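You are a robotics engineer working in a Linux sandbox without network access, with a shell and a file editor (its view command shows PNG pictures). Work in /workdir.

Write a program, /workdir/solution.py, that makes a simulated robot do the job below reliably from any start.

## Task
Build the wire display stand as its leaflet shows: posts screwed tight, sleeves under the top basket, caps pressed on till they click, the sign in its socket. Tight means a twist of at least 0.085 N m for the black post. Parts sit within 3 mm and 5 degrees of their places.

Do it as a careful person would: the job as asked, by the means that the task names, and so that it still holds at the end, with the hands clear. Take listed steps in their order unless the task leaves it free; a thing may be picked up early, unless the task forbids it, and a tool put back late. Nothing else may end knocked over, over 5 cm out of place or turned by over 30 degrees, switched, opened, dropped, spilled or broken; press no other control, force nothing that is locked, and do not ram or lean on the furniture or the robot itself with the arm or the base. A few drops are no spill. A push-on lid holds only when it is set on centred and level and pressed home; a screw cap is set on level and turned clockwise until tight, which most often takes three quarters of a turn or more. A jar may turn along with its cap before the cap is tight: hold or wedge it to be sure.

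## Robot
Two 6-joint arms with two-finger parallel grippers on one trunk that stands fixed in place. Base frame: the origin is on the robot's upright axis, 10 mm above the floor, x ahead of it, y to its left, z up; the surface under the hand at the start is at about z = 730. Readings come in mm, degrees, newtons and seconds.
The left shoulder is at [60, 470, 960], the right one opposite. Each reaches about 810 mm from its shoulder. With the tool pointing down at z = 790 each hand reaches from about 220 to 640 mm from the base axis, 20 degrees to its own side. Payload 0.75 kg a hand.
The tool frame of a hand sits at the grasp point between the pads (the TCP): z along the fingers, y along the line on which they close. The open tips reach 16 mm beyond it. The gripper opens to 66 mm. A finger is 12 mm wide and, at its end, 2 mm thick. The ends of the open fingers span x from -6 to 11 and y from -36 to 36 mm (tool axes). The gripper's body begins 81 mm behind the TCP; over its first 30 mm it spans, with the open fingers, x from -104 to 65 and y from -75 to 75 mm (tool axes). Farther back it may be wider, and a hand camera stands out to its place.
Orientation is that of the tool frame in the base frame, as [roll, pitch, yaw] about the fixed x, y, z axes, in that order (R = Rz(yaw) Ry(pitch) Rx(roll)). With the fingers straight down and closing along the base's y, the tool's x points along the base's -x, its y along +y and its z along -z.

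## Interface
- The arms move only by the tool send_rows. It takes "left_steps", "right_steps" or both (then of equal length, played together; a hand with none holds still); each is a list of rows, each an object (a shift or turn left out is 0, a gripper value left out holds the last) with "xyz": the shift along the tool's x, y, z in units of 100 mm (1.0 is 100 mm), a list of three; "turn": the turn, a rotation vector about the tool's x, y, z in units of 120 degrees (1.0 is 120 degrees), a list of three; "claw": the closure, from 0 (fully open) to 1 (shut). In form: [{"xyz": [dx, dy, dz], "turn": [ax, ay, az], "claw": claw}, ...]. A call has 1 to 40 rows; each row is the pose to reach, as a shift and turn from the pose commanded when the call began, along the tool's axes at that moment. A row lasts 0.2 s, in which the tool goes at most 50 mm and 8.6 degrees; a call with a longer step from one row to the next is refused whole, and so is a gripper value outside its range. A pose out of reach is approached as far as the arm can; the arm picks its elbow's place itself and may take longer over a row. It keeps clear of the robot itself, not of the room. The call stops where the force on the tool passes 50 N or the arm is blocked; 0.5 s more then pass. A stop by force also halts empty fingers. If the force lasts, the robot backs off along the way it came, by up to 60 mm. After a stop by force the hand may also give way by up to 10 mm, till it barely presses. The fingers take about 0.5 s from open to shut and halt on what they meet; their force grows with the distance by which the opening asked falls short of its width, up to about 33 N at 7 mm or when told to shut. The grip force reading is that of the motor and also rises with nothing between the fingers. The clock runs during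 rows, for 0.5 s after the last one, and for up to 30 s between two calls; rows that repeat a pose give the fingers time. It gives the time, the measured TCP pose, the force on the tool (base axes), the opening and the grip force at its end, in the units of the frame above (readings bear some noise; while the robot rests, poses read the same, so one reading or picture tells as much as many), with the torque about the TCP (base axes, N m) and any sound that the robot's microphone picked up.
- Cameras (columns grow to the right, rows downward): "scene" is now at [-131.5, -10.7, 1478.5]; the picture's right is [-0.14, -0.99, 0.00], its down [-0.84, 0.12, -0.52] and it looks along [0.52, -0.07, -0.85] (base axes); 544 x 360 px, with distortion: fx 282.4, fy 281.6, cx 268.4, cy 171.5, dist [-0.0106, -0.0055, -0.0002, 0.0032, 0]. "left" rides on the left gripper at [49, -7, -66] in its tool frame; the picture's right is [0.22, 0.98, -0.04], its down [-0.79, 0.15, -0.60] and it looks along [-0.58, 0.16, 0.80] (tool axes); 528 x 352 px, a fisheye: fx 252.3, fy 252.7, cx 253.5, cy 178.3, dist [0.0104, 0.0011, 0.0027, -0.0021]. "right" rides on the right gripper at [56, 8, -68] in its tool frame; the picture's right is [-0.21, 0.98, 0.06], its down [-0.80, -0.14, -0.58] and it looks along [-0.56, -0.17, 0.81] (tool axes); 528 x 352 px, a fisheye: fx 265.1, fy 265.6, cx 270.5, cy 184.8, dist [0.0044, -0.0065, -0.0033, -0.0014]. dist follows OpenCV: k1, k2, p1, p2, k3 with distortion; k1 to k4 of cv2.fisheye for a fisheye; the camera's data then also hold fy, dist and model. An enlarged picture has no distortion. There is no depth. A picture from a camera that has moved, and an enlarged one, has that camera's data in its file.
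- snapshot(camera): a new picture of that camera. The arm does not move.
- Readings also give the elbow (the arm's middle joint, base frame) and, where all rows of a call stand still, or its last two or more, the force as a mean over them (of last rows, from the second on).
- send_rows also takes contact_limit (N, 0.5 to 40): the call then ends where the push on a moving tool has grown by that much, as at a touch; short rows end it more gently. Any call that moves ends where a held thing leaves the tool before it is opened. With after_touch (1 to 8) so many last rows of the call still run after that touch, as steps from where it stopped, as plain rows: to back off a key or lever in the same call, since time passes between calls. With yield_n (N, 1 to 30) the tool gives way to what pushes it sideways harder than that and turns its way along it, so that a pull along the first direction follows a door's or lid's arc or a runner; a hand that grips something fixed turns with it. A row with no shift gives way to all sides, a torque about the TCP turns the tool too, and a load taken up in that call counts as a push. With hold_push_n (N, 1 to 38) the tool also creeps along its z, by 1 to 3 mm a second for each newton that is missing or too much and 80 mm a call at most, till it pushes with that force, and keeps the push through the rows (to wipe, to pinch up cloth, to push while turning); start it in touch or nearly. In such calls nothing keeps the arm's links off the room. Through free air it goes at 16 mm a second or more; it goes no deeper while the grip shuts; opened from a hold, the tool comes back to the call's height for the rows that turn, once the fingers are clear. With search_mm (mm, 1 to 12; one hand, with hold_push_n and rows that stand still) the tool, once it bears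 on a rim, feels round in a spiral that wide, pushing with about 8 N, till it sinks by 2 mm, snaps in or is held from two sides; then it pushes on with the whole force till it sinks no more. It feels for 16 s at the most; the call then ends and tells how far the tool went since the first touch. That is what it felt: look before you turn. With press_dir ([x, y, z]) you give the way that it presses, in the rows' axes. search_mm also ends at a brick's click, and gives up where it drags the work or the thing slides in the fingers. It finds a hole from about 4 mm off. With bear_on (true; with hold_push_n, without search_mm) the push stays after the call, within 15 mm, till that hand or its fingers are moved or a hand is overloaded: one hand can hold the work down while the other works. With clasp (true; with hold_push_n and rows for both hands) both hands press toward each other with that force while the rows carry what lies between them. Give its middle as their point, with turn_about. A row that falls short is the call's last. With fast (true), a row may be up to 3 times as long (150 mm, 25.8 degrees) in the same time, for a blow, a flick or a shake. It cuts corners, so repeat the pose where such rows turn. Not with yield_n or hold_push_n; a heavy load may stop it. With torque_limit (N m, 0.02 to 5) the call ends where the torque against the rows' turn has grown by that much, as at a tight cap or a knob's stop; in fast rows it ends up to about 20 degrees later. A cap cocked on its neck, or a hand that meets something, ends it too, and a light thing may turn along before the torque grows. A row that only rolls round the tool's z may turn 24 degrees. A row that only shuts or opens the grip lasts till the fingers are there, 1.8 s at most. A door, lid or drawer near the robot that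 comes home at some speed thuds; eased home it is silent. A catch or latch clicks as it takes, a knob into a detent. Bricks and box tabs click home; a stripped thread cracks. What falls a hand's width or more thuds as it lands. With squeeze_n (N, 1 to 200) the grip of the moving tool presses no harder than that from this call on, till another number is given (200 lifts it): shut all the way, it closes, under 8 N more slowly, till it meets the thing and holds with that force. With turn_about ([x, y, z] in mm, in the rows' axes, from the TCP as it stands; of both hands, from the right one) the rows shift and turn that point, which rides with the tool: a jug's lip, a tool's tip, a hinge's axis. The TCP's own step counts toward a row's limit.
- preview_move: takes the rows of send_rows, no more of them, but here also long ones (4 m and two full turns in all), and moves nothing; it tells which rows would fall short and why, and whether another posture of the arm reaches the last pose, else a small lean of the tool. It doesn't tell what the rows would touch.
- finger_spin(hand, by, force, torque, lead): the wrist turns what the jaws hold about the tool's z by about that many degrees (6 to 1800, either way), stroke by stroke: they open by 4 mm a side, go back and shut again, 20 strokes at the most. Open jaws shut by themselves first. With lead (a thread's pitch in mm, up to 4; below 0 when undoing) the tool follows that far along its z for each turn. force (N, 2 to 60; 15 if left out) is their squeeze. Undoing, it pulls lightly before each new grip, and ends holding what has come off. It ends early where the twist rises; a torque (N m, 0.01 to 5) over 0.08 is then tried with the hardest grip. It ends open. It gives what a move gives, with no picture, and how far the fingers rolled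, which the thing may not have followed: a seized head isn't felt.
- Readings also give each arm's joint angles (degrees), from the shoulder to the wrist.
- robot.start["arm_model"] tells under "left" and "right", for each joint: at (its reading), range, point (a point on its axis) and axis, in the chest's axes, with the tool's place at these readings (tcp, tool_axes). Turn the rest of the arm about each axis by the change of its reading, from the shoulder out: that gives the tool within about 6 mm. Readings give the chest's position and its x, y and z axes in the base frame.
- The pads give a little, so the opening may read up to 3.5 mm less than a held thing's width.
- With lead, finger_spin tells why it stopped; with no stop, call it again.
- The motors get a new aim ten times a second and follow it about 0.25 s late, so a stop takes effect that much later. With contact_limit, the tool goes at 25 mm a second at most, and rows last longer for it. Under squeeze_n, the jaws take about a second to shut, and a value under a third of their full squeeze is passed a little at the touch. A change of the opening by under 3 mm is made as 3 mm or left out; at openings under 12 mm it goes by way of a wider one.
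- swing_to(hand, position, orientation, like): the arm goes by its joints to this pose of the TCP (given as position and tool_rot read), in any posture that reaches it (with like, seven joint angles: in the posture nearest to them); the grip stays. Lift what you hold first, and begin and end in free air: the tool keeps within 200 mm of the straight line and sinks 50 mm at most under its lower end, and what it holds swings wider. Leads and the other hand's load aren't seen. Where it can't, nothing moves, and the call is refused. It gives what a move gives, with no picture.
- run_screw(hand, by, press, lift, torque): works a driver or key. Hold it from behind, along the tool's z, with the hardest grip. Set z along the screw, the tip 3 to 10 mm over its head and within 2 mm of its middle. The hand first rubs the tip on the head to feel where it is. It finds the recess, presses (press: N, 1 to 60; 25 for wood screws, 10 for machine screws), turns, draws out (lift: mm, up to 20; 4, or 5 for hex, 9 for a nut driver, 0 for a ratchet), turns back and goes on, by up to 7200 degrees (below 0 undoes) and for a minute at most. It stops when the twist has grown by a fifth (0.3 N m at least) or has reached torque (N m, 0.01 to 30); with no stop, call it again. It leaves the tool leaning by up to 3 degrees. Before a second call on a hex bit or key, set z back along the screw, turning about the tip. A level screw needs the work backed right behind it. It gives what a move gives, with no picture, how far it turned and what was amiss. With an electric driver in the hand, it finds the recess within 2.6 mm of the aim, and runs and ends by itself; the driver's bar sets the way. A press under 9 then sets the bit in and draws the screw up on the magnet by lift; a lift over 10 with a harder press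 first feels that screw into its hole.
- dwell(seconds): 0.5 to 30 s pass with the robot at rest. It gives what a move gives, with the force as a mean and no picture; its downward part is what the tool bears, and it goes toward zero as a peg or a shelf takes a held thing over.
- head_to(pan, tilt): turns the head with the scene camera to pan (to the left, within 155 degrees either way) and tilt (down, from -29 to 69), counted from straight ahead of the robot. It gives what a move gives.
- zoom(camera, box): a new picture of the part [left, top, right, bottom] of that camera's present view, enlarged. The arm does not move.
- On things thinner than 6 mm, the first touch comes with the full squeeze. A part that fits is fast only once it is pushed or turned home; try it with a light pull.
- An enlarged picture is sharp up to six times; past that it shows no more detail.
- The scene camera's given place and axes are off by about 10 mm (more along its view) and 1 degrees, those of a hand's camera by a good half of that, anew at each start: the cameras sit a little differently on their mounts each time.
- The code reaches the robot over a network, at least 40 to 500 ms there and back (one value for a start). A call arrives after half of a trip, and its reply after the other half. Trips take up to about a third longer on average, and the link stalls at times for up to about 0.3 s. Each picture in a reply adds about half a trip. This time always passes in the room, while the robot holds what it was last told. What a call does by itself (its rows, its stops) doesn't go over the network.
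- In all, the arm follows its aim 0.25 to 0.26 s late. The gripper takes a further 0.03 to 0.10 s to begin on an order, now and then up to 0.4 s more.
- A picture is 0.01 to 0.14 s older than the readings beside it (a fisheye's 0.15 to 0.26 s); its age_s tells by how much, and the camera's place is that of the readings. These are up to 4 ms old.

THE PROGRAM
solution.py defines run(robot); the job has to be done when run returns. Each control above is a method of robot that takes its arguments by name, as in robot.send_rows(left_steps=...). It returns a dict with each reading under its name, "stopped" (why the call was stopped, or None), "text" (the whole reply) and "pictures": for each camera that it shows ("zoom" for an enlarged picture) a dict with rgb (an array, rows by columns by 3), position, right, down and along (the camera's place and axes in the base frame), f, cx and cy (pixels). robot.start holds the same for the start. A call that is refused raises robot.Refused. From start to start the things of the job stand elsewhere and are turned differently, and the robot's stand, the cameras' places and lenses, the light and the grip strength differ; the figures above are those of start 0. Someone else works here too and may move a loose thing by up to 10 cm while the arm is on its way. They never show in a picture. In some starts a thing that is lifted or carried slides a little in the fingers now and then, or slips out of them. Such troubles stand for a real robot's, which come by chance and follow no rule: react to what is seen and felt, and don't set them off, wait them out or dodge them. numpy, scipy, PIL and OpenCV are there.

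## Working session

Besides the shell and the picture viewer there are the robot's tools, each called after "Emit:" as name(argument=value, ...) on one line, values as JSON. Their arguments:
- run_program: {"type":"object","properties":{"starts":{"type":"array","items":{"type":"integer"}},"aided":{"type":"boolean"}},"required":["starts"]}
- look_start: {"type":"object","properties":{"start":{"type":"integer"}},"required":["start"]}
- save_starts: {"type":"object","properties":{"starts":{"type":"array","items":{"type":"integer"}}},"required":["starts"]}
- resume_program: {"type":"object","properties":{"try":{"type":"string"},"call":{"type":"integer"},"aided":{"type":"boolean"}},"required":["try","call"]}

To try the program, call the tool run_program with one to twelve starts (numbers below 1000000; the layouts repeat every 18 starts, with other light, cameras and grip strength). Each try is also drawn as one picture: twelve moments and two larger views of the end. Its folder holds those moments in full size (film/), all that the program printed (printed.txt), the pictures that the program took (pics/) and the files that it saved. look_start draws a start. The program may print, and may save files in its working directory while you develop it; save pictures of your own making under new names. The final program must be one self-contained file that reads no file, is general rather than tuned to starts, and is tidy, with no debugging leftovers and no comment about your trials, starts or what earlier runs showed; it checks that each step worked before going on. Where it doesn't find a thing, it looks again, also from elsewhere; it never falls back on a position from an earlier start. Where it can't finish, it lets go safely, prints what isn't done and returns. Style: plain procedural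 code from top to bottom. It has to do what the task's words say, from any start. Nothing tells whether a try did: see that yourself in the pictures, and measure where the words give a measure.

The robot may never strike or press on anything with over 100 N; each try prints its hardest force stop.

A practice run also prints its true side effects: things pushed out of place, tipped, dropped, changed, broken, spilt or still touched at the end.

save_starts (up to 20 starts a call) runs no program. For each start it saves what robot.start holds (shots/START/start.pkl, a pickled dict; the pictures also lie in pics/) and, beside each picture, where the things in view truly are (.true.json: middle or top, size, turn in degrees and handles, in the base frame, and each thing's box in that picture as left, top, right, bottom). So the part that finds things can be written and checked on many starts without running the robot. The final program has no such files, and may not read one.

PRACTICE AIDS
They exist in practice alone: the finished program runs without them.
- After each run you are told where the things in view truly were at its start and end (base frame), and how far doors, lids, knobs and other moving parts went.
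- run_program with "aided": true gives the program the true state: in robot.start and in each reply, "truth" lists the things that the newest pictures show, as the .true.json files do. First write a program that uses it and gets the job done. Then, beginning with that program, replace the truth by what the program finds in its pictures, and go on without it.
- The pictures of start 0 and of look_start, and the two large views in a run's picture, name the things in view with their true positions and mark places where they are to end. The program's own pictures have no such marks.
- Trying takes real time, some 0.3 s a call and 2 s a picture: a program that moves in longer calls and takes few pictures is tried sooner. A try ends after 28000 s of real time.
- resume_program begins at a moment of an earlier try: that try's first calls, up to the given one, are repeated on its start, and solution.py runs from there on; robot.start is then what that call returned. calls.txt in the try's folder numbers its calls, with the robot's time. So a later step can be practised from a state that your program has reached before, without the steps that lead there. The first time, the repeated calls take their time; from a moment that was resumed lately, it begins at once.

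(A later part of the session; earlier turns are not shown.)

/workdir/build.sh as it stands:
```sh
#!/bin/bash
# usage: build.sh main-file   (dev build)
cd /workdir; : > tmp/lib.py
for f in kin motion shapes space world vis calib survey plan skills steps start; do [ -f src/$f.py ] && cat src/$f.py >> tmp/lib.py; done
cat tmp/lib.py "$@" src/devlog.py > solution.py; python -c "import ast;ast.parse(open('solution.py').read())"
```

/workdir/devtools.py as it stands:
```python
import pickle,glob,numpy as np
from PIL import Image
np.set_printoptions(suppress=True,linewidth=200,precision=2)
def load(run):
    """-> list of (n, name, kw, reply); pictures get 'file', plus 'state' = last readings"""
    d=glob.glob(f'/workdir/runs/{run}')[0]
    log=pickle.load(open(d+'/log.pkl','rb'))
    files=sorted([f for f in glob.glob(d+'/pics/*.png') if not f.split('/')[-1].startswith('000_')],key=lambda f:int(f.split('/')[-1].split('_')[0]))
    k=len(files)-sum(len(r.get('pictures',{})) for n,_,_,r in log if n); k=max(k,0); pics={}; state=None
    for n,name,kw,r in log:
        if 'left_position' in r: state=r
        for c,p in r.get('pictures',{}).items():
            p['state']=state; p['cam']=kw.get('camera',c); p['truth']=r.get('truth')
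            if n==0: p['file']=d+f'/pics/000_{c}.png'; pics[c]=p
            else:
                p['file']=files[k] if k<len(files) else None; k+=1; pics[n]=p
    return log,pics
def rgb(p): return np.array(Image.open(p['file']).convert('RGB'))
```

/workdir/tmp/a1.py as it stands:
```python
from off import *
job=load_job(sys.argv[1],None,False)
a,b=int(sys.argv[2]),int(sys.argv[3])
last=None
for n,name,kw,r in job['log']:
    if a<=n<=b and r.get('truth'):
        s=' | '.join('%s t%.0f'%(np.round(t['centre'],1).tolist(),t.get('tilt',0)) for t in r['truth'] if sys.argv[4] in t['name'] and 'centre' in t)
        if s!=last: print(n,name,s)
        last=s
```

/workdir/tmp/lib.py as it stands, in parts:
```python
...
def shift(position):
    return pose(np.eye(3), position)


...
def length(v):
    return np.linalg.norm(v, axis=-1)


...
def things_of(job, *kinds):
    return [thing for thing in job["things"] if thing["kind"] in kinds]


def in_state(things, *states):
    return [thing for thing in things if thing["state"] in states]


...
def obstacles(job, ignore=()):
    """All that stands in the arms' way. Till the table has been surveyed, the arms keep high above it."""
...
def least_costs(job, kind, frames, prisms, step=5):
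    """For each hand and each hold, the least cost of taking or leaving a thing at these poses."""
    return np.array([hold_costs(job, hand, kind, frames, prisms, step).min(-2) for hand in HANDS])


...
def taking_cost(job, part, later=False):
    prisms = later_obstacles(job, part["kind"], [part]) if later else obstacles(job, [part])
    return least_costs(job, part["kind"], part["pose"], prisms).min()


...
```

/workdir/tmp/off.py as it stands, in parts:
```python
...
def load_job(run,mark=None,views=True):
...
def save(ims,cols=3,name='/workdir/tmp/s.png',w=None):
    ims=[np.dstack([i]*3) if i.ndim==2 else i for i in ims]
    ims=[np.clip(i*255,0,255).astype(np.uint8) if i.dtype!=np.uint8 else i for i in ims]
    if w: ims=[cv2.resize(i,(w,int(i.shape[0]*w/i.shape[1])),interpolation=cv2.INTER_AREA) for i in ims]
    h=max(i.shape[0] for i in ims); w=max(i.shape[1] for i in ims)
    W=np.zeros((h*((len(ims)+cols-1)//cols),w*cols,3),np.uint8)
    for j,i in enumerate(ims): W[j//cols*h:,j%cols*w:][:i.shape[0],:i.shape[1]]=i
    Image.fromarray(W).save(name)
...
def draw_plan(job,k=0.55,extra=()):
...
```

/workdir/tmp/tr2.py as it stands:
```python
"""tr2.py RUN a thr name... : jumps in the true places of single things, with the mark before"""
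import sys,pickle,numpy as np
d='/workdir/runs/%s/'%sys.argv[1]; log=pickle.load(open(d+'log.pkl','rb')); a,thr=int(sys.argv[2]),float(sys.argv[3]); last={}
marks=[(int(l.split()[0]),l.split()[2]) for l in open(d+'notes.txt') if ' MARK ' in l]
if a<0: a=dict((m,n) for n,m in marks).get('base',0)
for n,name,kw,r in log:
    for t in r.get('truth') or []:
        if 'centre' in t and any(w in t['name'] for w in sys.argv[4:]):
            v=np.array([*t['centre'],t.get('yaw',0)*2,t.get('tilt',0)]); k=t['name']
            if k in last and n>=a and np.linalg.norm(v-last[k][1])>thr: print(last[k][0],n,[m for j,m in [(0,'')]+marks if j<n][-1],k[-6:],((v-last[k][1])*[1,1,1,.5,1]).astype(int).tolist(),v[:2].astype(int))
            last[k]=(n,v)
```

Emit:
run_program(starts=[140,156,158,160,161,162,163,164,165,166,167,168], aided=true)

```text
start 140: the program ran to its end; ended at 2196 s after 1419 calls; force stops 0; side effects: none; picture: runs/048_start140/film.png
truly, at the start (base frame, mm): stand base middle [620.0, 67.0, 776.0], turned -92.0 degrees; top basket middle [452.0, 80.0, 755.0], turned -96.0 degrees; price sign middle [565.0, -192.0, 785.0], turned -105.0 degrees; tapered sleeve middle [345.0, -96.0, 756.0], turned -46.0 degrees; tapered sleeve middle [502.0, -263.0, 756.0], turned 37.0 degrees; black post middle [493.0, 306.0, 821.0], turned -3.0 degrees; post cap middle [355.0, -244.0, 751.0], turned -41.0 degrees; black post middle [547.0, 306.0, 821.0], turned -110.0 degrees; post cap middle [419.0, -149.0, 755.0], turned -146.0 degrees; black post middle [601.0, 306.0, 821.0], turned -130.0 degrees; black post middle [656.0, 307.0, 821.0], turned -83.0 degrees; hold tag middle [322.0, -793.0, 904.0], turned -92.0 degrees; ink pad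 lid middle [499.0, -719.0, 917.0], turned to -0.0 degrees (shut 0.0, open 175.0); ink pad middle [499.0, -719.0, 909.0], turned 130.0 degrees; rubber stamp middle [505.0, -903.0, 942.0], turned -106.0 degrees; desk lamp middle [524.0, -414.0, 1131.0], turned -108.0 degrees
truly, at the end (base frame, mm): stand base middle [431.0, 25.0, 776.0], turned -105.0 degrees; top basket middle [432.0, 24.0, 913.0], turned -105.0 degrees; price sign middle [497.0, 8.0, 944.0], turned -105.0 degrees; tapered sleeve middle [461.0, -96.0, 911.0], turned -7.0 degrees; black post middle [346.0, -65.0, 875.0], turned 121.0 degrees; black post middle [517.0, 114.0, 875.0], turned 25.0 degrees; post cap middle [460.0, -96.0, 947.0], turned 113.0 degrees; black post middle [402.0, 145.0, 875.0], turned -5.0 degrees; black post middle [460.0, -96.0, 875.0], turned 34.0 degrees; post cap middle [517.0, 114.0, 947.0], turned -57.0 degrees; desk lamp middle [524.0, -414.0, 1131.0], turned -108.0 degrees; desk lamp switch middle [578.0, -480.0, 925.0], slid to -0.0 (shut 0.0, open 2.0); cork parts board middle [487.0, -172.0, 752.0], turned -105.0 degrees; post holder middle [574.0, 306.0, 759.0], turned -90.0 degrees; red tray middle [461.0, 561.0, 749.0], turned -117.0 degrees
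truly, parts that move: ink pad lid turns from 0 (shut) to 175 (open) degrees: -0 at the start, -0 to -0 on the way, -0 at the end; desk lamp switch slides from 0 (shut) to 2 (open) mm: -0 at the start, -0 to -0 on the way, -0 at the end
Setback: the left hand does not get hold of the basket (0.0 mm).
Setback: the sign or the stand is not to be seen where it should be.
DONE []
real 2763 s, cpu 171 s

start 156: the program ran to its end; ended at 1844 s after 1362 calls; force stops 0; side effects: none; picture: runs/048_start156/film.png
truly, at the start (base frame, mm): stand base middle [595.0, 123.0, 762.0], turned -111.0 degrees; top basket middle [408.0, 116.0, 742.0], turned -96.0 degrees; price sign middle [523.0, -126.0, 770.0], turned -104.0 degrees; tapered sleeve middle [309.0, 175.0, 743.0], turned -68.0 degrees; tapered sleeve middle [631.0, -108.0, 743.0], turned -79.0 degrees; tapered sleeve middle [334.0, -190.0, 743.0], turned 31.0 degrees; tapered sleeve middle [594.0, -81.0, 743.0], turned 68.0 degrees; black post middle [457.0, 288.0, 805.0], turned 30.0 degrees; post cap middle [473.0, -135.0, 742.0], turned -139.0 degrees; black post middle [507.0, 302.0, 805.0], turned 58.0 degrees; post cap middle [322.0, -24.0, 739.0], turned 15.0 degrees; black post middle [556.0, 316.0, 805.0], turned -82.0 degrees; post cap middle [392.0, -194.0, 739.0], turned 113.0 degrees; black post middle [605.0, 330.0, 805.0], turned 124.0 degrees; post cap middle [426.0, -55.0, 742.0], turned -15.0 degrees; cork parts board middle [449.0, -108.0, 739.0], turned -104.0 degrees
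truly, at the end (base frame, mm): stand base middle [395.0, 100.0, 762.0], turned -120.0 degrees; top basket middle [395.0, 100.0, 890.0], turned -120.0 degrees; price sign middle [449.0, 70.0, 920.0], turned -119.0 degrees; tapered sleeve middle [392.0, -16.0, 888.0], turned 120.0 degrees; black post middle [393.0, -16.0, 855.0], turned 26.0 degrees; post cap middle [393.0, -16.0, 923.0], turned -74.0 degrees; black post middle [398.0, 217.0, 855.0], turned 83.0 degrees; black post middle [494.0, 161.0, 855.0], turned -85.0 degrees; black post middle [296.0, 39.0, 855.0], turned 94.0 degrees; post cap middle [398.0, 217.0, 923.0], turned -69.0 degrees; desk lamp middle [466.0, -412.0, 1119.0], turned -138.0 degrees; desk lamp switch middle [479.0, -497.0, 913.0], slid to -0.0 (shut 0.0, open 2.0); post holder middle [531.0, 309.0, 746.0], turned -74.0 degrees; red tray middle [375.0, 565.0, 737.0], turned -78.0 degrees; cork parts board middle [449.0, -108.0, 739.0], turned -104.0 degrees
truly, parts that move: desk lamp switch slides from 0 (shut) to 2 (open) mm: -0 at the start, -0 to -0 on the way, -0 at the end
DONE []
real 2381 s, cpu 203 s

start 158: the program ran to its end; ended at 2462 s after 1438 calls; force stops 0; side effects: none; picture: runs/048_start158/film.png
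truly, at the start (base frame, mm): stand base middle [620.0, 67.0, 776.0], turned -92.0 degrees; top basket middle [452.0, 80.0, 755.0], turned -96.0 degrees; price sign middle [584.0, -141.0, 785.0], turned -83.0 degrees; black post middle [484.0, 317.0, 821.0], turned 78.0 degrees; black post middle [537.0, 306.0, 821.0], turned 78.0 degrees; black post middle [590.0, 294.0, 821.0], turned 78.0 degrees; black post middle [644.0, 283.0, 821.0], turned 78.0 degrees; hold tag middle [322.0, -793.0, 904.0], turned -92.0 degrees; price block middle [472.0, 692.0, 764.0], turned -49.0 degrees; ink pad lid middle [499.0, -719.0, 917.0], turned to -0.0 degrees (shut 0.0, open 175.0); ink pad middle [499.0, -719.0, 909.0], turned 130.0 degrees; rubber stamp middle [505.0, -903.0, 942.0], turned -106.0 degrees; red tray middle [461.0, 561.0, 749.0], turned -117.0 degrees; folded orange t-shirt middle [697.0, 549.0, 773.0]; desk lamp middle [524.0, -414.0, 1131.0], turned -108.0 degrees; folded orange t-shirt middle [701.0, 557.0, 753.0]
truly, at the end (base frame, mm): stand base middle [428.0, 33.0, 776.0], turned -107.0 degrees; top basket middle [429.0, 32.0, 913.0], turned -107.0 degrees; price sign middle [582.0, -140.0, 785.0], turned -84.0 degrees; tapered sleeve middle [454.0, -88.0, 911.0], turned -34.0 degrees; black post middle [340.0, -54.0, 875.0], turned -158.0 degrees; black post middle [402.0, 155.0, 875.0], turned -133.0 degrees; post cap middle [454.0, -88.0, 947.0], turned -91.0 degrees; black post middle [516.0, 121.0, 875.0], turned -153.0 degrees; black post middle [454.0, -88.0, 875.0], turned -163.0 degrees; post cap middle [630.0, -66.0, 751.0], turned 80.0 degrees; desk lamp middle [524.0, -414.0, 1131.0], turned -108.0 degrees; desk lamp switch middle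 [578.0, -480.0, 925.0], slid to -0.0 (shut 0.0, open 2.0); post holder middle [564.0, 300.0, 759.0], turned -102.0 degrees; red tray middle [461.0, 561.0, 749.0], turned -117.0 degrees; cork parts board middle [504.0, -149.0, 752.0], turned -84.0 degrees
truly, parts that move: ink pad lid turns from 0 (shut) to 175 (open) degrees: -0 at the start, -0 to -0 on the way, -0 at the end; desk lamp switch slides from 0 (shut) to 2 (open) mm: -0 at the start, -0 to -0 on the way, -0 at the end
Setback: the cap is not where it was.
Setback: no hand can move the cap as it has to.
Setback: no hand can move the cap as it has to.
Setback: no hand can move the cap as it has to.
Setback: no hand can move the cap as it has to.
Setback: no hand can move the cap as it has to.
Setback: no hand can move the cap as it has to.
undone: fit cap 3 []
real 2736 s, cpu 220 s

start 160: the program ran to its end; ended at 2200 s after 1357 calls; force stops 0; side effects: none; picture: runs/048_start160/film.png
truly, at the start (base frame, mm): stand base middle [618.0, -111.0, 774.0], turned -110.0 degrees; top basket middle [450.0, -95.0, 754.0], turned -103.0 degrees; price sign middle [529.0, -288.0, 781.0], turned -90.0 degrees; tapered sleeve middle [337.0, -140.0, 755.0], turned 176.0 degrees; tapered sleeve middle [643.0, -355.0, 755.0], turned -76.0 degrees; tapered sleeve middle [319.0, -291.0, 755.0], turned 35.0 degrees; black post middle [453.0, 198.0, 816.0], turned -25.0 degrees; post cap middle [464.0, -379.0, 750.0], turned -56.0 degrees; black post middle [503.0, 194.0, 816.0], turned -84.0 degrees; post cap middle [615.0, -264.0, 750.0], turned -34.0 degrees; black post middle [554.0, 190.0, 816.0], turned 34.0 degrees; post cap middle [602.0, -319.0, 750.0], turned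 -121.0 degrees; black post middle [605.0, 186.0, 816.0], turned 1.0 degrees; post cap middle [402.0, -362.0, 750.0], turned 137.0 degrees; desk lamp middle [495.0, -540.0, 1130.0], turned -137.0 degrees; post holder middle [529.0, 192.0, 757.0], turned -95.0 degrees
truly, at the end (base frame, mm): stand base middle [402.0, 12.0, 774.0], turned -101.0 degrees; top basket middle [403.0, 12.0, 901.0], turned -101.0 degrees; price sign middle [464.0, 0.0, 931.0], turned -101.0 degrees; tapered sleeve middle [477.0, 101.0, 899.0], turned 179.0 degrees; tapered sleeve middle [328.0, -77.0, 899.0], turned -75.0 degrees; tapered sleeve middle [437.0, -99.0, 899.0], turned 44.0 degrees; black post middle [328.0, -78.0, 866.0], turned 147.0 degrees; post cap middle [477.0, 101.0, 934.0], turned 68.0 degrees; black post middle [367.0, 123.0, 866.0], turned 109.0 degrees; post cap middle [328.0, -78.0, 934.0], turned -30.0 degrees; black post middle [477.0, 101.0, 866.0], turned -153.0 degrees; post cap middle [437.0, -99.0, 934.0], turned -115.0 degrees; black post middle [437.0, -99.0, 866.0], turned 178.0 degrees; post cap middle [367.0, 123.0, 934.0], turned -59.0 degrees; red tray middle [375.0, 398.0, 748.0], turned -69.0 degrees; cork parts board middle [454.0, -289.0, 751.0], turned -90.0 degrees
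DONE []
real 2650 s, cpu 168 s

start 161: the program ran to its end; ended at 2390 s after 1519 calls; force stops 0; side effects: none; picture: runs/048_start161/film.png
truly, at the start (base frame, mm): stand base middle [577.0, 52.0, 778.0], turned -85.0 degrees; top basket middle [389.0, 58.0, 757.0], turned 88.0 degrees; price sign middle [544.0, -185.0, 786.0], turned -95.0 degrees; tapered sleeve middle [496.0, -172.0, 762.0], turned -156.0 degrees; tapered sleeve middle [564.0, -273.0, 758.0], turned -171.0 degrees; tapered sleeve middle [452.0, -213.0, 762.0], turned -113.0 degrees; tapered sleeve middle [403.0, -284.0, 758.0], turned 66.0 degrees; black post middle [387.0, 260.0, 822.0], turned -100.0 degrees; post cap middle [368.0, -255.0, 753.0], turned -62.0 degrees; black post middle [440.0, 260.0, 822.0], turned 34.0 degrees; post cap middle [327.0, -207.0, 753.0], turned -125.0 degrees; black post middle [493.0, 260.0, 822.0], turned 153.0 degrees; post cap middle [331.0, -279.0, 753.0], turned -173.0 degrees; black post middle [547.0, 259.0, 822.0], turned -134.0 degrees; post cap middle [630.0, -141.0, 753.0], turned -172.0 degrees; post holder middle [467.0, 260.0, 761.0], turned -90.0 degrees
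truly, at the end (base frame, mm): stand base middle [395.0, 25.0, 778.0], turned -96.0 degrees; top basket middle [395.0, 25.0, 911.0], turned -96.0 degrees; price sign middle [461.0, 18.0, 942.0], turned -97.0 degrees; tapered sleeve middle [443.0, -87.0, 909.0], turned -105.0 degrees; black post middle [327.0, -75.0, 875.0], turned -10.0 degrees; post cap middle [348.0, 137.0, 945.0], turned 100.0 degrees; black post middle [464.0, 125.0, 875.0], turned 125.0 degrees; post cap middle [443.0, -87.0, 945.0], turned -120.0 degrees; black post middle [348.0, 137.0, 875.0], turned -97.0 degrees; post cap middle [464.0, 125.0, 945.0], turned -58.0 degrees; black post middle [443.0, -87.0, 875.0], turned -39.0 degrees; post cap middle [327.0, -75.0, 945.0], turned -173.0 degrees; desk lamp middle [497.0, -496.0, 1134.0], turned -58.0 degrees; post holder middle [467.0, 260.0, 761.0], turned -90.0 degrees; red tray middle [394.0, 471.0, 751.0], turned -111.0 degrees; cork parts board middle [468.0, -178.0, 754.0], turned -95.0 degrees
Setback: the right arm cannot swing: it found no way there; nothing moved.
DONE []
real 3115 s, cpu 221 s

start 162: the program ran to its end; ended at 2394 s after 1481 calls; force stops 0; side effects: none; picture: runs/048_start162/film.png
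truly, at the start (base frame, mm): stand base middle [617.0, 105.0, 762.0], turned -95.0 degrees; top basket middle [435.0, 87.0, 742.0], turned -96.0 degrees; price sign middle [579.0, -163.0, 771.0], turned -92.0 degrees; tapered sleeve middle [393.0, -237.0, 743.0], turned 59.0 degrees; tapered sleeve middle [489.0, -248.0, 743.0], turned 120.0 degrees; tapered sleeve middle [657.0, -82.0, 743.0], turned -72.0 degrees; tapered sleeve middle [653.0, -168.0, 743.0], turned -88.0 degrees; black post middle [475.0, 332.0, 806.0], turned 163.0 degrees; post cap middle [369.0, -109.0, 738.0], turned 70.0 degrees; black post middle [525.0, 315.0, 806.0], turned -45.0 degrees; post cap middle [382.0, -177.0, 738.0], turned 98.0 degrees; black post middle [575.0, 298.0, 806.0], turned -35.0 degrees; post cap middle [317.0, 27.0, 738.0], turned 90.0 degrees; black post middle [625.0, 280.0, 806.0], turned -4.0 degrees; post cap middle [490.0, -79.0, 738.0], turned 46.0 degrees; cork parts board middle [500.0, -160.0, 739.0], turned -92.0 degrees
truly, at the end (base frame, mm): stand base middle [421.0, 36.0, 762.0], turned -103.0 degrees; top basket middle [421.0, 36.0, 895.0], turned -103.0 degrees; price sign middle [484.0, 21.0, 925.0], turned -103.0 degrees; tapered sleeve middle [454.0, -80.0, 893.0], turned -166.0 degrees; tapered sleeve middle [501.0, 126.0, 893.0], turned -13.0 degrees; black post middle [341.0, -54.0, 858.0], turned -156.0 degrees; black post middle [501.0, 126.0, 858.0], turned 21.0 degrees; black post middle [388.0, 152.0, 858.0], turned 25.0 degrees; post cap middle [453.0, -80.0, 929.0], turned 10.0 degrees; black post middle [453.0, -80.0, 858.0], turned 32.0 degrees; desk lamp middle [553.0, -450.0, 1118.0], turned -54.0 degrees; red tray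 middle [394.0, 521.0, 737.0], turned -120.0 degrees; post holder middle [550.0, 306.0, 746.0], turned -109.0 degrees; desk lamp switch middle [639.0, -445.0, 912.0], slid to -0.0 (shut 0.0, open 2.0); cork parts board middle [499.0, -159.0, 739.0], turned -92.0 degrees; price block middle [400.0, 655.0, 749.0], turned -104.0 degrees
truly, parts that move: desk lamp switch slides from 0 (shut) to 2 (open) mm: -0 at the start, -0 to -0 on the way, -0 at the end
DONE []
real 2857 s, cpu 184 s

start 163: the program ran to its end; ended at 1949 s after 1422 calls; force stops 0; side effects: none; picture: runs/048_start163/film.png
truly, at the start (base frame, mm): stand base middle [626.0, 73.0, 767.0], turned -102.0 degrees; top basket middle [462.0, 99.0, 746.0], turned -101.0 degrees; price sign middle [552.0, -181.0, 776.0], turned -109.0 degrees; tapered sleeve middle [440.0, -232.0, 747.0], turned 57.0 degrees; tapered sleeve middle [702.0, -142.0, 747.0], turned -108.0 degrees; tapered sleeve middle [358.0, -43.0, 747.0], turned -133.0 degrees; black post middle [454.0, 291.0, 811.0], turned -5.0 degrees; post cap middle [513.0, -205.0, 746.0], turned -127.0 degrees; black post middle [505.0, 308.0, 811.0], turned 137.0 degrees; post cap middle [517.0, -164.0, 746.0], turned -52.0 degrees; black post middle [555.0, 325.0, 811.0], turned -111.0 degrees; post cap middle [347.0, -237.0, 743.0], turned 103.0 degrees; black post middle [606.0, 342.0, 811.0], turned 62.0 degrees; post cap middle [361.0, -202.0, 743.0], turned 51.0 degrees; cork parts board middle [477.0, -154.0, 744.0], turned -109.0 degrees; post holder middle [530.0, 316.0, 750.0], turned -71.0 degrees
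truly, at the end (base frame, mm): stand base middle [424.0, 49.0, 767.0], turned -108.0 degrees; top basket middle [424.0, 50.0, 901.0], turned -108.0 degrees; price sign middle [486.0, 29.0, 932.0], turned 72.0 degrees; tapered sleeve middle [512.0, 133.0, 899.0], turned -56.0 degrees; black post middle [513.0, 133.0, 864.0], turned -26.0 degrees; post cap middle [447.0, -70.0, 935.0], turned -59.0 degrees; black post middle [336.0, -35.0, 864.0], turned 67.0 degrees; post cap middle [336.0, -35.0, 935.0], turned 26.0 degrees; black post middle [402.0, 169.0, 864.0], turned -148.0 degrees; post cap middle [513.0, 133.0, 935.0], turned 125.0 degrees; black post middle [447.0, -70.0, 864.0], turned -3.0 degrees; post cap middle [402.0, 169.0, 935.0], turned -71.0 degrees; post holder middle [530.0, 316.0, 750.0], turned -71.0 degrees; red tray middle [422.0, 506.0, 740.0], turned -77.0 degrees; desk lamp middle [591.0, -442.0, 1123.0], turned -106.0 degrees; cork parts board middle [478.0, -155.0, 744.0], turned -110.0 degrees
truly, parts that move: ink pad lid turns from 0 (shut) to 175 (open) degrees: -0 at the start, -0 to -0 on the way, -0 at the end
Setback: the left arm cannot swing: it found no way there; nothing moved.
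Setback: the left arm cannot swing: it found no way there; nothing moved.
Setback: the left arm cannot swing: it found no way there; nothing moved.
DONE []
real 2454 s, cpu 171 s

start 164: the program ran to its end; ended at 2437 s after 1390 calls; force stops 0; side effects: none; picture: runs/048_start164/film.png
truly, at the start (base frame, mm): stand base middle [644.0, 150.0, 769.0], turned -80.0 degrees; top basket middle [458.0, 158.0, 748.0], turned -90.0 degrees; price sign middle [548.0, -42.0, 777.0], turned -78.0 degrees; tapered sleeve middle [324.0, 61.0, 749.0], turned 34.0 degrees; tapered sleeve middle [314.0, -127.0, 749.0], turned -161.0 degrees; tapered sleeve middle [422.0, -174.0, 749.0], turned -42.0 degrees; tapered sleeve middle [365.0, -163.0, 749.0], turned -7.0 degrees; black post middle [511.0, 418.0, 814.0], turned 32.0 degrees; post cap middle [341.0, -86.0, 744.0], turned 177.0 degrees; black post middle [562.0, 402.0, 814.0], turned -151.0 degrees; post cap middle [619.0, -69.0, 744.0], turned -62.0 degrees; black post middle [614.0, 385.0, 814.0], turned -13.0 degrees; post cap middle [515.0, -169.0, 744.0], turned -5.0 degrees; black post middle [666.0, 368.0, 814.0], turned 30.0 degrees; post cap middle [665.0, -146.0, 744.0], turned -178.0 degrees; cork parts board middle [469.0, -58.0, 745.0], turned -78.0 degrees
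truly, at the end (base frame, mm): stand base middle [410.0, 204.0, 769.0], turned -96.0 degrees; top basket middle [409.0, 204.0, 905.0], turned -96.0 degrees; price sign middle [476.0, 198.0, 937.0], turned -96.0 degrees; tapered sleeve middle [479.0, 307.0, 903.0], turned 87.0 degrees; tapered sleeve middle [458.0, 90.0, 903.0], turned 13.0 degrees; black post middle [340.0, 102.0, 867.0], turned -94.0 degrees; post cap middle [479.0, 307.0, 940.0], turned -154.0 degrees; black post middle [479.0, 307.0, 867.0], turned 117.0 degrees; post cap middle [361.0, 319.0, 940.0], turned -125.0 degrees; black post middle [361.0, 319.0, 867.0], turned -115.0 degrees; post cap middle [340.0, 102.0, 940.0], turned 114.0 degrees; black post middle [458.0, 90.0, 867.0], turned -87.0 degrees; post cap middle [458.0, 90.0, 940.0], turned -117.0 degrees; desk lamp middle [535.0, -419.0, 1124.0], turned -123.0 degrees; post holder middle [588.0, 393.0, 752.0], turned -108.0 degrees; cork parts board middle [472.0, -55.0, 745.0], turned -80.0 degrees
truly, parts that move: desk lamp switch slides from 0 (shut) to 2 (open) mm: -0 at the start, -0 to -0 on the way, -0 at the end; ink pad lid turns from 0 (shut) to 175 (open) degrees: -0 at the start, -0 to -0 on the way, -0 at the end
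DONE []
real 2790 s, cpu 158 s

start 165: the program ran to its end; ended at 1856 s after 1378 calls; force stops 0; side effects: none; picture: runs/048_start165/film.png
truly, at the start (base frame, mm): stand base middle [589.0, 101.0, 770.0], turned 78.0 degrees; top basket middle [398.0, 102.0, 749.0], turned -86.0 degrees; price sign middle [513.0, -143.0, 778.0], turned -97.0 degrees; tapered sleeve middle [617.0, -114.0, 750.0], turned -45.0 degrees; tapered sleeve middle [306.0, -103.0, 750.0], turned -62.0 degrees; tapered sleeve middle [392.0, -217.0, 750.0], turned -174.0 degrees; tapered sleeve middle [590.0, -203.0, 750.0], turned 126.0 degrees; black post middle [405.0, 336.0, 813.0], turned -8.0 degrees; post cap middle [443.0, -166.0, 749.0], turned 122.0 degrees; black post middle [453.0, 356.0, 813.0], turned 26.0 degrees; post cap middle [546.0, -64.0, 745.0], turned 93.0 degrees; black post middle [502.0, 376.0, 813.0], turned -40.0 degrees; post cap middle [417.0, -131.0, 749.0], turned 4.0 degrees; black post middle [550.0, 396.0, 813.0], turned -144.0 degrees; post cap middle [318.0, -195.0, 745.0], turned -94.0 degrees; cork parts board middle [436.0, -134.0, 746.0], turned -97.0 degrees
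truly, at the end (base frame, mm): stand base middle [369.0, 51.0, 770.0], turned 78.0 degrees; top basket middle [370.0, 51.0, 900.0], turned -102.0 degrees; price sign middle [432.0, 38.0, 930.0], turned -101.0 degrees; tapered sleeve middle [293.0, -40.0, 898.0], turned -44.0 degrees; tapered sleeve middle [404.0, -63.0, 898.0], turned 114.0 degrees; black post middle [403.0, -63.0, 864.0], turned 159.0 degrees; post cap middle [403.0, -63.0, 933.0], turned -164.0 degrees; black post middle [335.0, 165.0, 864.0], turned -157.0 degrees; black post middle [446.0, 141.0, 864.0], turned 114.0 degrees; black post middle [292.0, -40.0, 864.0], turned -11.0 degrees; desk lamp middle [484.0, -443.0, 1126.0], turned -148.0 degrees; desk lamp switch middle [483.0, -529.0, 920.0], slid to -0.0 (shut 0.0, open 2.0); post holder middle [476.0, 366.0, 753.0], turned -67.0 degrees; red tray middle [419.0, 521.0, 743.0], turned -50.0 degrees; cork parts board middle [436.0, -134.0, 746.0], turned -97.0 degrees; hold tag middle [302.0, -759.0, 898.0], turned -89.0 degrees
truly, parts that move: ink pad lid turns from 0 (shut) to 175 (open) degrees: -0 at the start, -0 to -0 on the way, -0 at the end; desk lamp switch slides from 0 (shut) to 2 (open) mm: -0 at the start, -0 to -0 on the way, -0 at the end
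DONE []
real 2428 s, cpu 183 s

start 166: the program ran to its end; ended at 1990 s after 1255 calls; force stops 0; side effects: none; picture: runs/048_start166/film.png
truly, at the start (base frame, mm): stand base middle [592.0, 39.0, 763.0], turned -95.0 degrees; top basket middle [394.0, 22.0, 743.0], turned -87.0 degrees; price sign middle [527.0, -217.0, 771.0], turned -93.0 degrees; tapered sleeve middle [388.0, -295.0, 744.0], turned -63.0 degrees; tapered sleeve middle [663.0, -217.0, 744.0], turned -164.0 degrees; tapered sleeve middle [323.0, -246.0, 744.0], turned -85.0 degrees; tapered sleeve middle [466.0, -303.0, 744.0], turned 105.0 degrees; black post middle [438.0, 242.0, 807.0], turned -179.0 degrees; post cap middle [320.0, -297.0, 739.0], turned 75.0 degrees; black post middle [481.0, 273.0, 807.0], turned -145.0 degrees; post cap middle [315.0, -170.0, 739.0], turned -172.0 degrees; black post middle [523.0, 304.0, 807.0], turned -42.0 degrees; black post middle [566.0, 335.0, 807.0], turned -60.0 degrees; post cap middle [643.0, -278.0, 739.0], turned -109.0 degrees; cork parts board middle [449.0, -214.0, 740.0], turned -93.0 degrees; post holder middle [502.0, 289.0, 746.0], turned -54.0 degrees
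truly, at the end (base frame, mm): stand base middle [392.0, 24.0, 763.0], turned -91.0 degrees; top basket middle [392.0, 24.0, 894.0], turned -91.0 degrees; price sign middle [456.0, 24.0, 925.0], turned -90.0 degrees; tapered sleeve middle [448.0, -82.0, 893.0], turned -107.0 degrees; black post middle [333.0, -81.0, 858.0], turned -31.0 degrees; black post middle [447.0, -82.0, 858.0], turned 13.0 degrees; post cap middle [447.0, -82.0, 928.0], turned -151.0 degrees; black post middle [336.0, 129.0, 858.0], turned 121.0 degrees; black post middle [450.0, 128.0, 858.0], turned 63.0 degrees; red tray middle [370.0, 419.0, 737.0], turned -93.0 degrees; desk lamp middle [525.0, -512.0, 1119.0], turned -72.0 degrees; post holder middle [502.0, 289.0, 746.0], turned -54.0 degrees; cork parts board middle [449.0, -214.0, 740.0], turned -92.0 degrees; desk lamp switch middle [608.0, -535.0, 913.0], slid to -0.0 (shut 0.0, open 2.0); folded orange t-shirt middle [535.0, 535.0, 760.0]; price block middle [389.0, 617.0, 751.0], turned -134.0 degrees
truly, parts that move: desk lamp switch slides from 0 (shut) to 2 (open) mm: -0 at the start, -0 to -0 on the way, -0 at the end
DONE []
real 2419 s, cpu 139 s

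start 167: the program ran to its end; ended at 1914 s after 1419 calls; force stops 0; side effects: none; picture: runs/048_start167/film.png
truly, at the start (base frame, mm): stand base middle [605.0, -51.0, 775.0], turned -80.0 degrees; top basket middle [426.0, -1.0, 754.0], turned -77.0 degrees; price sign middle [543.0, -268.0, 783.0], turned -100.0 degrees; tapered sleeve middle [462.0, -345.0, 755.0], turned 83.0 degrees; tapered sleeve middle [684.0, -296.0, 755.0], turned 65.0 degrees; tapered sleeve middle [488.0, -147.0, 755.0], turned -148.0 degrees; tapered sleeve middle [325.0, -326.0, 755.0], turned 180.0 degrees; black post middle [514.0, 192.0, 818.0], turned -165.0 degrees; post cap middle [568.0, -333.0, 750.0], turned -104.0 degrees; black post middle [567.0, 190.0, 818.0], turned -83.0 degrees; post cap middle [396.0, -345.0, 750.0], turned 24.0 degrees; black post middle [620.0, 188.0, 818.0], turned -84.0 degrees; post cap middle [425.0, -157.0, 750.0], turned -3.0 degrees; black post middle [673.0, 186.0, 818.0], turned 165.0 degrees; post cap middle [617.0, -278.0, 750.0], turned 30.0 degrees; price block middle [410.0, 586.0, 763.0], turned -45.0 degrees
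truly, at the end (base frame, mm): stand base middle [394.0, 1.0, 775.0], turned -92.0 degrees; top basket middle [394.0, 2.0, 907.0], turned -92.0 degrees; price sign middle [459.0, 0.0, 937.0], turned 88.0 degrees; tapered sleeve middle [448.0, -106.0, 905.0], turned 172.0 degrees; black post middle [456.0, 104.0, 870.0], turned 150.0 degrees; post cap middle [333.0, -102.0, 940.0], turned 173.0 degrees; black post middle [341.0, 109.0, 870.0], turned -126.0 degrees; post cap middle [341.0, 109.0, 940.0], turned 176.0 degrees; black post middle [333.0, -102.0, 870.0], turned -159.0 degrees; post cap middle [456.0, 104.0, 940.0], turned -67.0 degrees; black post middle [448.0, -107.0, 870.0], turned 114.0 degrees; post cap middle [448.0, -107.0, 940.0], turned 32.0 degrees; red tray middle [438.0, 415.0, 748.0], turned -96.0 degrees; cork parts board middle [465.0, -254.0, 751.0], turned -100.0 degrees; desk lamp middle [521.0, -507.0, 1130.0], turned -128.0 degrees; price block middle [410.0, 586.0, 763.0], turned -45.0 degrees
Setback: the base is not where it was slid to.
DONE []
real 2461 s, cpu 182 s

start 168: the program ran to its end; ended at 2066 s after 1458 calls; force stops 0; side effects: none; picture: runs/048_start168/film.png
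truly, at the start (base frame, mm): stand base middle [602.0, 71.0, 762.0], turned -87.0 degrees; top basket middle [431.0, 77.0, 742.0], turned 100.0 degrees; price sign middle [576.0, -156.0, 770.0], turned -103.0 degrees; tapered sleeve middle [354.0, -165.0, 743.0], turned -109.0 degrees; tapered sleeve middle [412.0, -214.0, 743.0], turned 171.0 degrees; tapered sleeve middle [685.0, -139.0, 743.0], turned 128.0 degrees; tapered sleeve middle [420.0, -268.0, 743.0], turned -163.0 degrees; black post middle [414.0, 351.0, 805.0], turned 29.0 degrees; post cap middle [360.0, -111.0, 738.0], turned 45.0 degrees; black post middle [454.0, 318.0, 805.0], turned -62.0 degrees; post cap middle [366.0, -270.0, 738.0], turned 82.0 degrees; black post middle [494.0, 285.0, 805.0], turned 71.0 degrees; post cap middle [536.0, -234.0, 738.0], turned -126.0 degrees; black post middle [534.0, 252.0, 805.0], turned -17.0 degrees; post cap middle [340.0, 38.0, 738.0], turned 117.0 degrees; post holder middle [474.0, 301.0, 746.0], turned -129.0 degrees
truly, at the end (base frame, mm): stand base middle [385.0, 52.0, 762.0], turned -93.0 degrees; top basket middle [386.0, 52.0, 892.0], turned -93.0 degrees; price sign middle [451.0, 49.0, 923.0], turned -93.0 degrees; tapered sleeve middle [437.0, -55.0, 891.0], turned -107.0 degrees; tapered sleeve middle [448.0, 153.0, 891.0], turned 10.0 degrees; post cap middle [436.0, -55.0, 926.0], turned 100.0 degrees; post cap middle [334.0, 159.0, 926.0], turned -122.0 degrees; black post middle [448.0, 153.0, 856.0], turned -119.0 degrees; black post middle [436.0, -55.0, 856.0], turned 109.0 degrees; post cap middle [448.0, 153.0, 926.0], turned 132.0 degrees; post holder middle [474.0, 301.0, 746.0], turned -129.0 degrees; red tray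 middle [355.0, 492.0, 736.0], turned -114.0 degrees; desk lamp middle [595.0, -478.0, 1118.0], turned -110.0 degrees; cork parts board middle [502.0, -140.0, 739.0], turned -103.0 degrees; price block middle [323.0, 636.0, 751.0], turned -84.0 degrees; folded orange t-shirt middle [580.0, 525.0, 760.0]
truly, parts that move: desk lamp switch slides from 0 (shut) to 2 (open) mm: -0 at the start, -0 to -0 on the way, -0 at the end
Setback: the cap is not where it was.
DONE []
real 2516 s, cpu 182 s
```

```bash
cd /workdir; grep -H 'TROUBLE\|screened' runs/048_*/notes.txt | sed 's/runs.048_start//; s/.notes.txt//; s/<run_path>.Trouble://' | cut -c1-200; echo; grep -v '  fit' runs/048_start158/notes.txt | grep -v 'probe\|seen\|stroke\|press\|close in\|grip\|placed\|down\|steady\|screwed' | cut -c1-170 | sed -n '8,75p'
```

```text
140:157 TROUBLE park_basket > relay > take > take_hold > grip  the left hand does not get hold of the basket (0.0 mm)
140:1358 TROUBLE fit_part > insert > sinks > see  the sign or the stand is not to be seen where it should be
158:225 TROUBLE uncover_parts > move_parts > relay > take > take_hold > close_in  the cap is not where it was
158:1332 TROUBLE fit_part > fetch > relay  no hand can move the cap as it has to
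158:1353 TROUBLE fit_part > fetch > relay  no hand can move the cap as it has to
158:1374 TROUBLE fit_part > fetch > relay  no hand can move the cap as it has to
158:1394 TROUBLE fit_part > fetch > relay  no hand can move the cap as it has to
158:1415 TROUBLE fit_part > fetch > relay  no hand can move the cap as it has to
158:1435 TROUBLE fit_part > fetch > relay  no hand can move the cap as it has to
160:848 screened [ 0.7  -0.95  0.88  0.16  0.08  0.03]
161:769 TROUBLE fit_part > screw_in > park > travel > swing > swing > swing > swing  the right arm cannot swing: it found no way there; nothing moved
163:1322 TROUBLE fit_part > pass_on > close_in > come_above > travel > swing > swing > swing > swing  the left arm cannot swing: it found no way there; nothing moved
163:1328 TROUBLE recover > draw_back > park > travel > swing > swing > swing > swing  the left arm cannot swing: it found no way there; nothing moved
163:1333 TROUBLE recover > draw_back > park > travel > swing > swing > swing > swing  the left arm cannot swing: it found no way there; nothing moved
167:306 TROUBLE slide_base > drag_base  the base is not where it was slid to
168:1215 TROUBLE fit_part > fetch > take > take_hold > close_in  the cap is not where it was

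144 found cap [0.92, 0.89, 0.89, 0.88, 0.44, 0.37, 0.26] [0.88 0.65 0.74 0.84 0.26 0.   0.41]
144 socket [0.85 0.04]
144 MARK survey
154 identify sign [0.66 0.71 0.84 0.85 0.8  0.61 0.58 0.02 0.32 0.49 0.02 0.07 0.35 0.7  0.02 0.14 0.6  0.34 0.02] [ 580.63 -134.74  747.  ] 2.08
162 identify cap [0.91 0.58 0.36 0.31 0.29 0.29 0.34 0.29 0.32 0.38 0.23 0.38 0.23 0.31] [ 619.92 -250.86  743.73] 0.19
162 MARK check
162 MARK place
189 MARK park
218 board [-41.6   -5.76   0.  ] [-41.54  -7.14   0.  ]
218 move cap [ 677.63 -109.11  745.8 ]
225 TROUBLE uncover_parts > move_parts > relay > take > take_hold > close_in <run_path>.Trouble: the cap is not where it was
234 shelf base 0.72 [-1.03  0.77  0.38  0.05  0.15  0.1 ]
239 shelf basket 0.68 [ 1.27  0.55 -1.23 -0.5  -0.6   0.13]
251 identify cap [ 0.02 -0.02  0.    0.    0.    0.    0.    0.    0.    0.    0.    0.    0.    0.  ] [ 677.47 -109.08  744.55] 0.00
306 found sign [0.53, 0.24, 0.24, 0.2, 0.13] [0.95 0.84 0.   0.   0.08 0.  ]
306 found post [0.77, 0.74, 0.69, 0.48, 0.32, 0.29, 0.25, 0.22, 0.19, 0.17] [0.67 0.74 0.63 0.71 0.67 0.73 0.63 0.73 0.43 0.35 0.33 0.   0.04 0.27]
306 found sleeve [0.89, 0.86, 0.8, 0.65, 0.43, 0.34, 0.29, 0.26] [0.52 0.8  0.75 0.82 0.6  0.77 0.87 0.36 0.13 0.   0.24 0.  ]
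306 found cap [0.97, 0.96, 0.92, 0.92, 0.54, 0.33, 0.33, 0.3] [0.83 0.34 0.63 0.66 0.69 0.84 0.33 0.32 0.25 0.   0.12]
318 identify cap [0.92 0.62 0.23 0.32 0.37 0.23 0.32 0.31 0.19 0.29 0.49 0.32 0.36 0.5 ] [626.95 -58.29 743.53] 0.09
340 board [41.54  7.14  0.  ] [39.9  7.3  0. ]
340 MARK uncover
340 walk left 10.02 4 [-105.75   54.35    0.     -0.     -0.     29.44] 0.09
354 dragged left 15.10 [0. 0. 0.] [-1.59  0.29  0.  ]
360 shelf base 0.77 [ 2.53  3.76 -0.35  0.19  0.31  1.86]
365 shelf basket 0.72 [-0.81  0.16  1.02  0.01 -0.16  1.43]
366 slid [-5.07 -4.29 -0.17  0.01  0.01 -2.37] 215.62 [ 0.81 -0.12 -1.18 -0.03  0.15 -1.43]
366 walk right 5.22 2 [-77.3  -73.16   0.    -0.    -0.   -35.09] 23.94
379 dragged right 15.10 [0. 0. 0.] [-0.13  0.9   0.  ]
387 shelf base 0.79 [ 3.76 -2.3   2.33 -0.2   0.1  -1.62]
392 shelf basket 0.72 [-0.18  0.84  0.8   0.01 -0.09 -2.12]
393 slid [-3.92  3.18 -0.1   0.08 -0.01  1.56] 32.24 [ 0.15 -0.87 -0.86  0.01  0.1   2.1 ]
393 walk right 2.77 1 [-19.28 -14.3    0.    -0.    -0.    -4.77] 0.11
407 dragged right 15.10 [0. 0. 0.] [-1.29  0.17  0.  ]
415 shelf base 0.64 [-1.29 -0.12 -0.29 -0.32 -0.11  0.2 ]
420 shelf basket 0.51 [-2.05  0.58 -0.21 -0.15 -0.69 -0.22]
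421 slid [-1.74  1.07 -0.14 -0.    0.03  0.13] 8.36 [ 0.48 -0.31  0.41 -0.03 -0.09  0.2 ]
421 MARK base
421 lay out sleeve 1 inf 7.46
448 lay out cap 1 inf inf
448 MARK layout
448 fetch post 0 left 2.24 36.00
460 MARK has-post0
521 MARK on-post0
576 stop stopped in row 28 (right hand): the torque grew by the amount asked; the commanded pose is now the measured one
591 stop stopped in row 4 (right hand): the torque grew by the amount asked; the commanded pose is now the measured one
600 MARK post0
600 fetch post 3 left 0.32 16.00
616 MARK has-post3
644 MARK on-post3
709 stop stopped in row 28 (right hand): the torque grew by the amount asked; the commanded pose is now the measured one
719 MARK post3
719 fetch post 1 left 0.21 8.00
733 MARK has-post1
759 MARK on-post1
835 stop stopped in row 31 (left hand): the torque grew by the amount asked; the commanded pose is now the measured one
845 MARK post1
845 fetch post 2 left 0.15 8.00
861 MARK has-post2
889 MARK on-post2
950 stop stopped in row 29 (left hand): the torque grew by the amount asked; the commanded pose is now the measured one
961 MARK post2
961 fetch sleeve 0 right 1.65 16.00
976 MARK has-sleeve0
1007 MARK on-sleeve0
1007 MARK sleeve0
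1007 fetch sleeve 3 right 1.31 4.00
1021 MARK has-sleeve3
1052 MARK on-sleeve3
```

```bash
cd /workdir && ./build.sh >/dev/null; cd tmp && cat > u6.py <<'E'
from off import *
ims=[]
for mark in ('uncover','layout','cap3'):
    job=load_job('048_start158',mark,False)
    sign=things_of(job,'sign')[0]; board=job['board']
    cap=min(in_state(things_of(job,'cap'),'loose'),key=lambda p:length(p['pose'][:2,3]-[627,-58]))
    print(mark,cap['pose'][:3,3])
    home,bh=sign['pose'],board['pose']
    for name,ign in (('none',[]),('sign',[sign]),('base',things_of(job,'base','basket')),('basket',things_of(job,'basket')),('all',job['things'])):
        print(' ',name,least_costs(job,'cap',cap['pose'],obstacles(job,[cap]+ign)).min(1),end='')
    print()
    for w in ((0,0),(-42,0),(-84,0),(0,42),(0,-42),(0,-84),(42,0)):
        sign['pose']=shift([*w,0])@home; board['pose']=shift([*w,0])@bh
        print(' ',w,'%.1f %.1f'%(taking_cost(job,cap),taking_cost(job,cap,True)),end='')
    print()
    sign['pose']=home; board['pose']=bh
    ims.append(draw_plan(job,0.5,[('base',job['work'],(0,160,0))])[:,130:530])
save(ims,3)
E
python u6.py; python a1.py 048_start158 218 226 cap | cut -c1-250 | tail -8
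```

```text
uncover [627.18 -58.6  743.42]
  none [inf inf]  sign [ inf 3.84]  base [inf inf]  basket [inf inf]  all [ inf 1.67]
  (0, 0) inf inf  (-42, 0) inf inf  (-84, 0) 3.6 1.6  (0, 42) inf inf  (0, -42) inf inf  (0, -84) 3.6 1.6  (42, 0) inf inf
layout [627.18 -58.6  743.42]
  none [inf inf]  sign [ inf 1.67]  base [inf inf]  basket [inf inf]  all [ inf 1.67]
  (0, 0) inf inf  (-42, 0) inf inf  (-84, 0) 1.6 1.6  (0, 42) inf inf  (0, -42) inf inf  (0, -84) 1.6 1.6  (42, 0) inf inf
cap3 [627.18 -58.6  743.42]
  none [inf inf]  sign [ inf 1.67]  base [inf inf]  basket [inf inf]  all [ inf 1.67]
  (0, 0) inf inf  (-42, 0) inf inf  (-84, 0) 1.6 1.6  (0, 42) inf inf  (0, -42) inf inf  (0, -84) 1.6 1.6  (42, 0) inf inf
218 send_rows [622.0, -258.0, 751.0] t0 | [681.0, -116.0, 751.0] t0
223 send_rows [622.0, -258.0, 751.0] t0 | [630.0, -66.0, 751.0] t0
```

View /workdir/tmp/s.png

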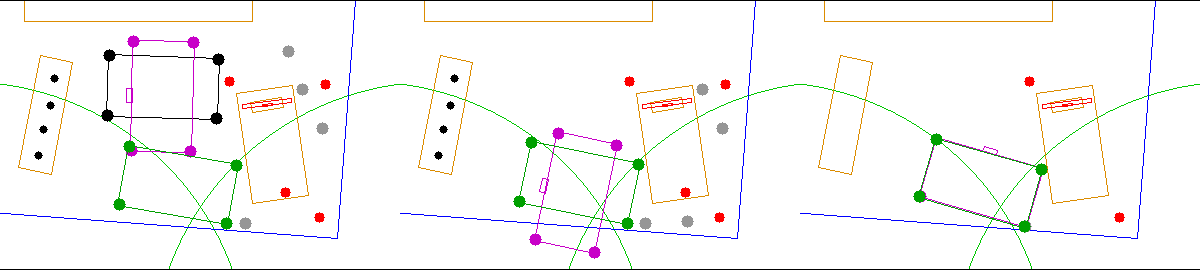

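```bash
cd /workdir && for r in runs/04[2-7]_*; do grep -H 'TROUBLE' $r/notes.txt | head -1; done | sed 's/runs.//; s/.notes.txt//; s/<run_path>.Trouble://' | grep -i 'where it was\|hold of\|slipped' | cut -c1-150; ls -d runs/04[2-7]_* | wc -l; cd tmp; python tr2.py 048_start140 100 8 basket | head -5 | cut -c1-200;  python tr2.py 048_start167 270 8 base | head -5| cut -c1-200; grep -v '  fit' ../runs/048_start167/notes.txt | awk '$1>280 && $1<325' | cut -c1-160; python a1.py 048_start168 1205 1216 cap | cut -c1-250 | tail -3; awk '$1>1340 && $1<1362' ../runs/048_start140/notes.txt | cut -c1-160
```

```text
042_start73:779 TROUBLE fit_part > fetch > take > take_hold > close_in  the sleeve is not where it was
042_start85:214 TROUBLE slide_base > drag_base  the base is not where it was slid to
043_start91:250 TROUBLE slide_base > drag_base  the base is not where it was slid to
043_start92:180 TROUBLE park_basket > relay > put  the basket does not stand where it was put
043_start94:199 TROUBLE slide_base > drag_base  the base is not where it was slid to
043_start95:218 TROUBLE slide_base > drag_base  the base is not where it was slid to
043_start97:1242 TROUBLE fit_part > fetch  the sign is not where it was
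044_start105:211 TROUBLE uncover_parts > shift_board  the sign is not where it was
044_start108:331 TROUBLE slide_base > move_parts > relay > take > take_hold > close_in  the cap is not where it was
045_start111:1264 TROUBLE fit_part > fetch > take > take_hold > close_in  the cap is not where it was
045_start124:182 TROUBLE park_basket > relay > take > take_hold > close_in  the basket is not where it was
045_start133:233 TROUBLE slide_base > drag_base  the base is not where it was slid to
046_start139:969 TROUBLE fit_part > fetch > take > take_hold > close_in  the cap is not where it was
046_start142:760 TROUBLE fit_part > fetch > take > take_hold > close_in  the sleeve is not where it was
046_start151:208 TROUBLE park_basket > relay > take > take_hold > close_in  the basket is not where it was
047_start127:337 TROUBLE lay_out_parts > relay > take > take_hold > close_in  the cap is not where it was
047_start140:791 TROUBLE fit_part > fetch > take > take_hold > close_in  the sleeve is not where it was
047_start156:893 TROUBLE fit_part > fetch > take > take_hold > close_in  the sleeve is not where it was
047_start159:1279 TROUBLE fit_part > fetch > take > take_hold > close_in  the cap is not where it was
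047_start160:828 TROUBLE fit_part > fetch > take > take_hold > close_in  the sleeve is not where it was
66
149 150 place basket [-4, 33, 0, 0, 0] [448 113]
150 151 place basket [-4, 30, 0, 0, 0] [444 143]
181 182 place basket [-3, 0, 62, 0, 2] [441 142]
184 185 place basket [1, 1, 9, -1, 0] [442 143]
186 187 place basket [-55, -147, 63, 110, 41] [386  -4]
288 289 uncover d base [-70, -20, 0, -37, 0] [402  -2]
287 close in base [-0.33  0.83 -0.93]
288 grip right base 15.00 [-0.78  0.    0.93]
293 dragged right 15.00 [-5.87  7.25  0.  ] [ 6.17 -3.07  0.  ]
301 shelf base 0.60 [ 2.54 -0.29  1.81  0.58 -0.62 -1.02]
306 shelf basket 0.28 [-1.47  4.66  0.38 -0.19  0.19 -3.22]
306 TROUBLE slide_base > drag_base <run_path>.Trouble: the base is not where it was slid to
312 shelf base 0.59 [ 0.16 -0.15 -0.43  0.02 -0.16 -0.05]
317 shelf basket 0.45 [-0.93  1.09 -0.86  0.07 -0.22 -3.71]
318 walk right 0.70 1 [ 2.98 -2.06  0.    0.    0.    1.75] 6.06
1205 zoom [436.0, -55.0, 926.0] t0 | [366.0, -270.0, 738.0] t0 | [323.0, -49.0, 926.0] t0 | [448.0, 153.0, 926.0] t0
1210 swing_to [436.0, -55.0, 926.0] t0 | [423.0, -237.0, 738.0] t0 | [323.0, -49.0, 926.0] t0 | [448.0, 153.0, 926.0] t0
1212 zoom [436.0, -55.0, 926.0] t0 | [423.0, -237.0, 738.0] t0 | [323.0, -49.0, 926.0] t0
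1341 close in sign [-0.53  0.66 -0.62]
1342 grip right sign 2.80 [-0.09  0.    0.81]
1344 MARK has-sign0
1346   fit 1346 sign 0.92 96 [-0.13  0.16 -0.19] [-0.18 -0.43 -0.46]
1354   fit 1353 sign 0.95 89 [ 0.06  0.   -0.01] [ 0.17  0.03 -0.29]
1354   fit 1353 basket 0.86 225 [-0.1  -0.17  0.07] [ 0.79 -0.49 -0.64]
1354   fit 1354 sign 0.67 93 [ 0.1  -0.18  0.14] [-0.8   1.32  0.07]
1354   fit 1354 basket 0.86 723 [-0.05 -0.24  0.01] [-0.48 -0.49 -0.71]
1358   fit 1357 sign 0.96 92 [ 0.02  0.02 -0.  ] [ 0.04 -0.03 -0.15]
1358   fit 1357 basket 0.82 210 [-0.   -0.02  0.02] [ 0.26  0.43 -0.09]
1358   fit 1358 sign 0.00 80 [ 0.04 -0.3   0.09] [-0.65  0.96  0.29]
1358   fit 1358 basket 0.86 727 [ 0.03 -0.15  0.02] [-0.84  0.28  0.5 ]
1358   fit 1357 sign 0.96 91 [ 0.   -0.01  0.  ] [ 0.05 -0.01 -0.05]
1358   fit 1357 basket 0.82 208 [-0.01 -0.    0.02] [0.14 0.1  0.14]
1358   fit 1358 sign 0.00 80 [ 0.05 -0.33  0.08] [-0.65  0.99  0.4 ]
1358   fit 1358 basket 0.86 728 [ 0.01 -0.12  0.01] [-1.01 -0.04  0.63]
1358 TROUBLE fit_part > insert > sinks > see <run_path>.Trouble: the sign or the stand is not to be seen where it should be
```

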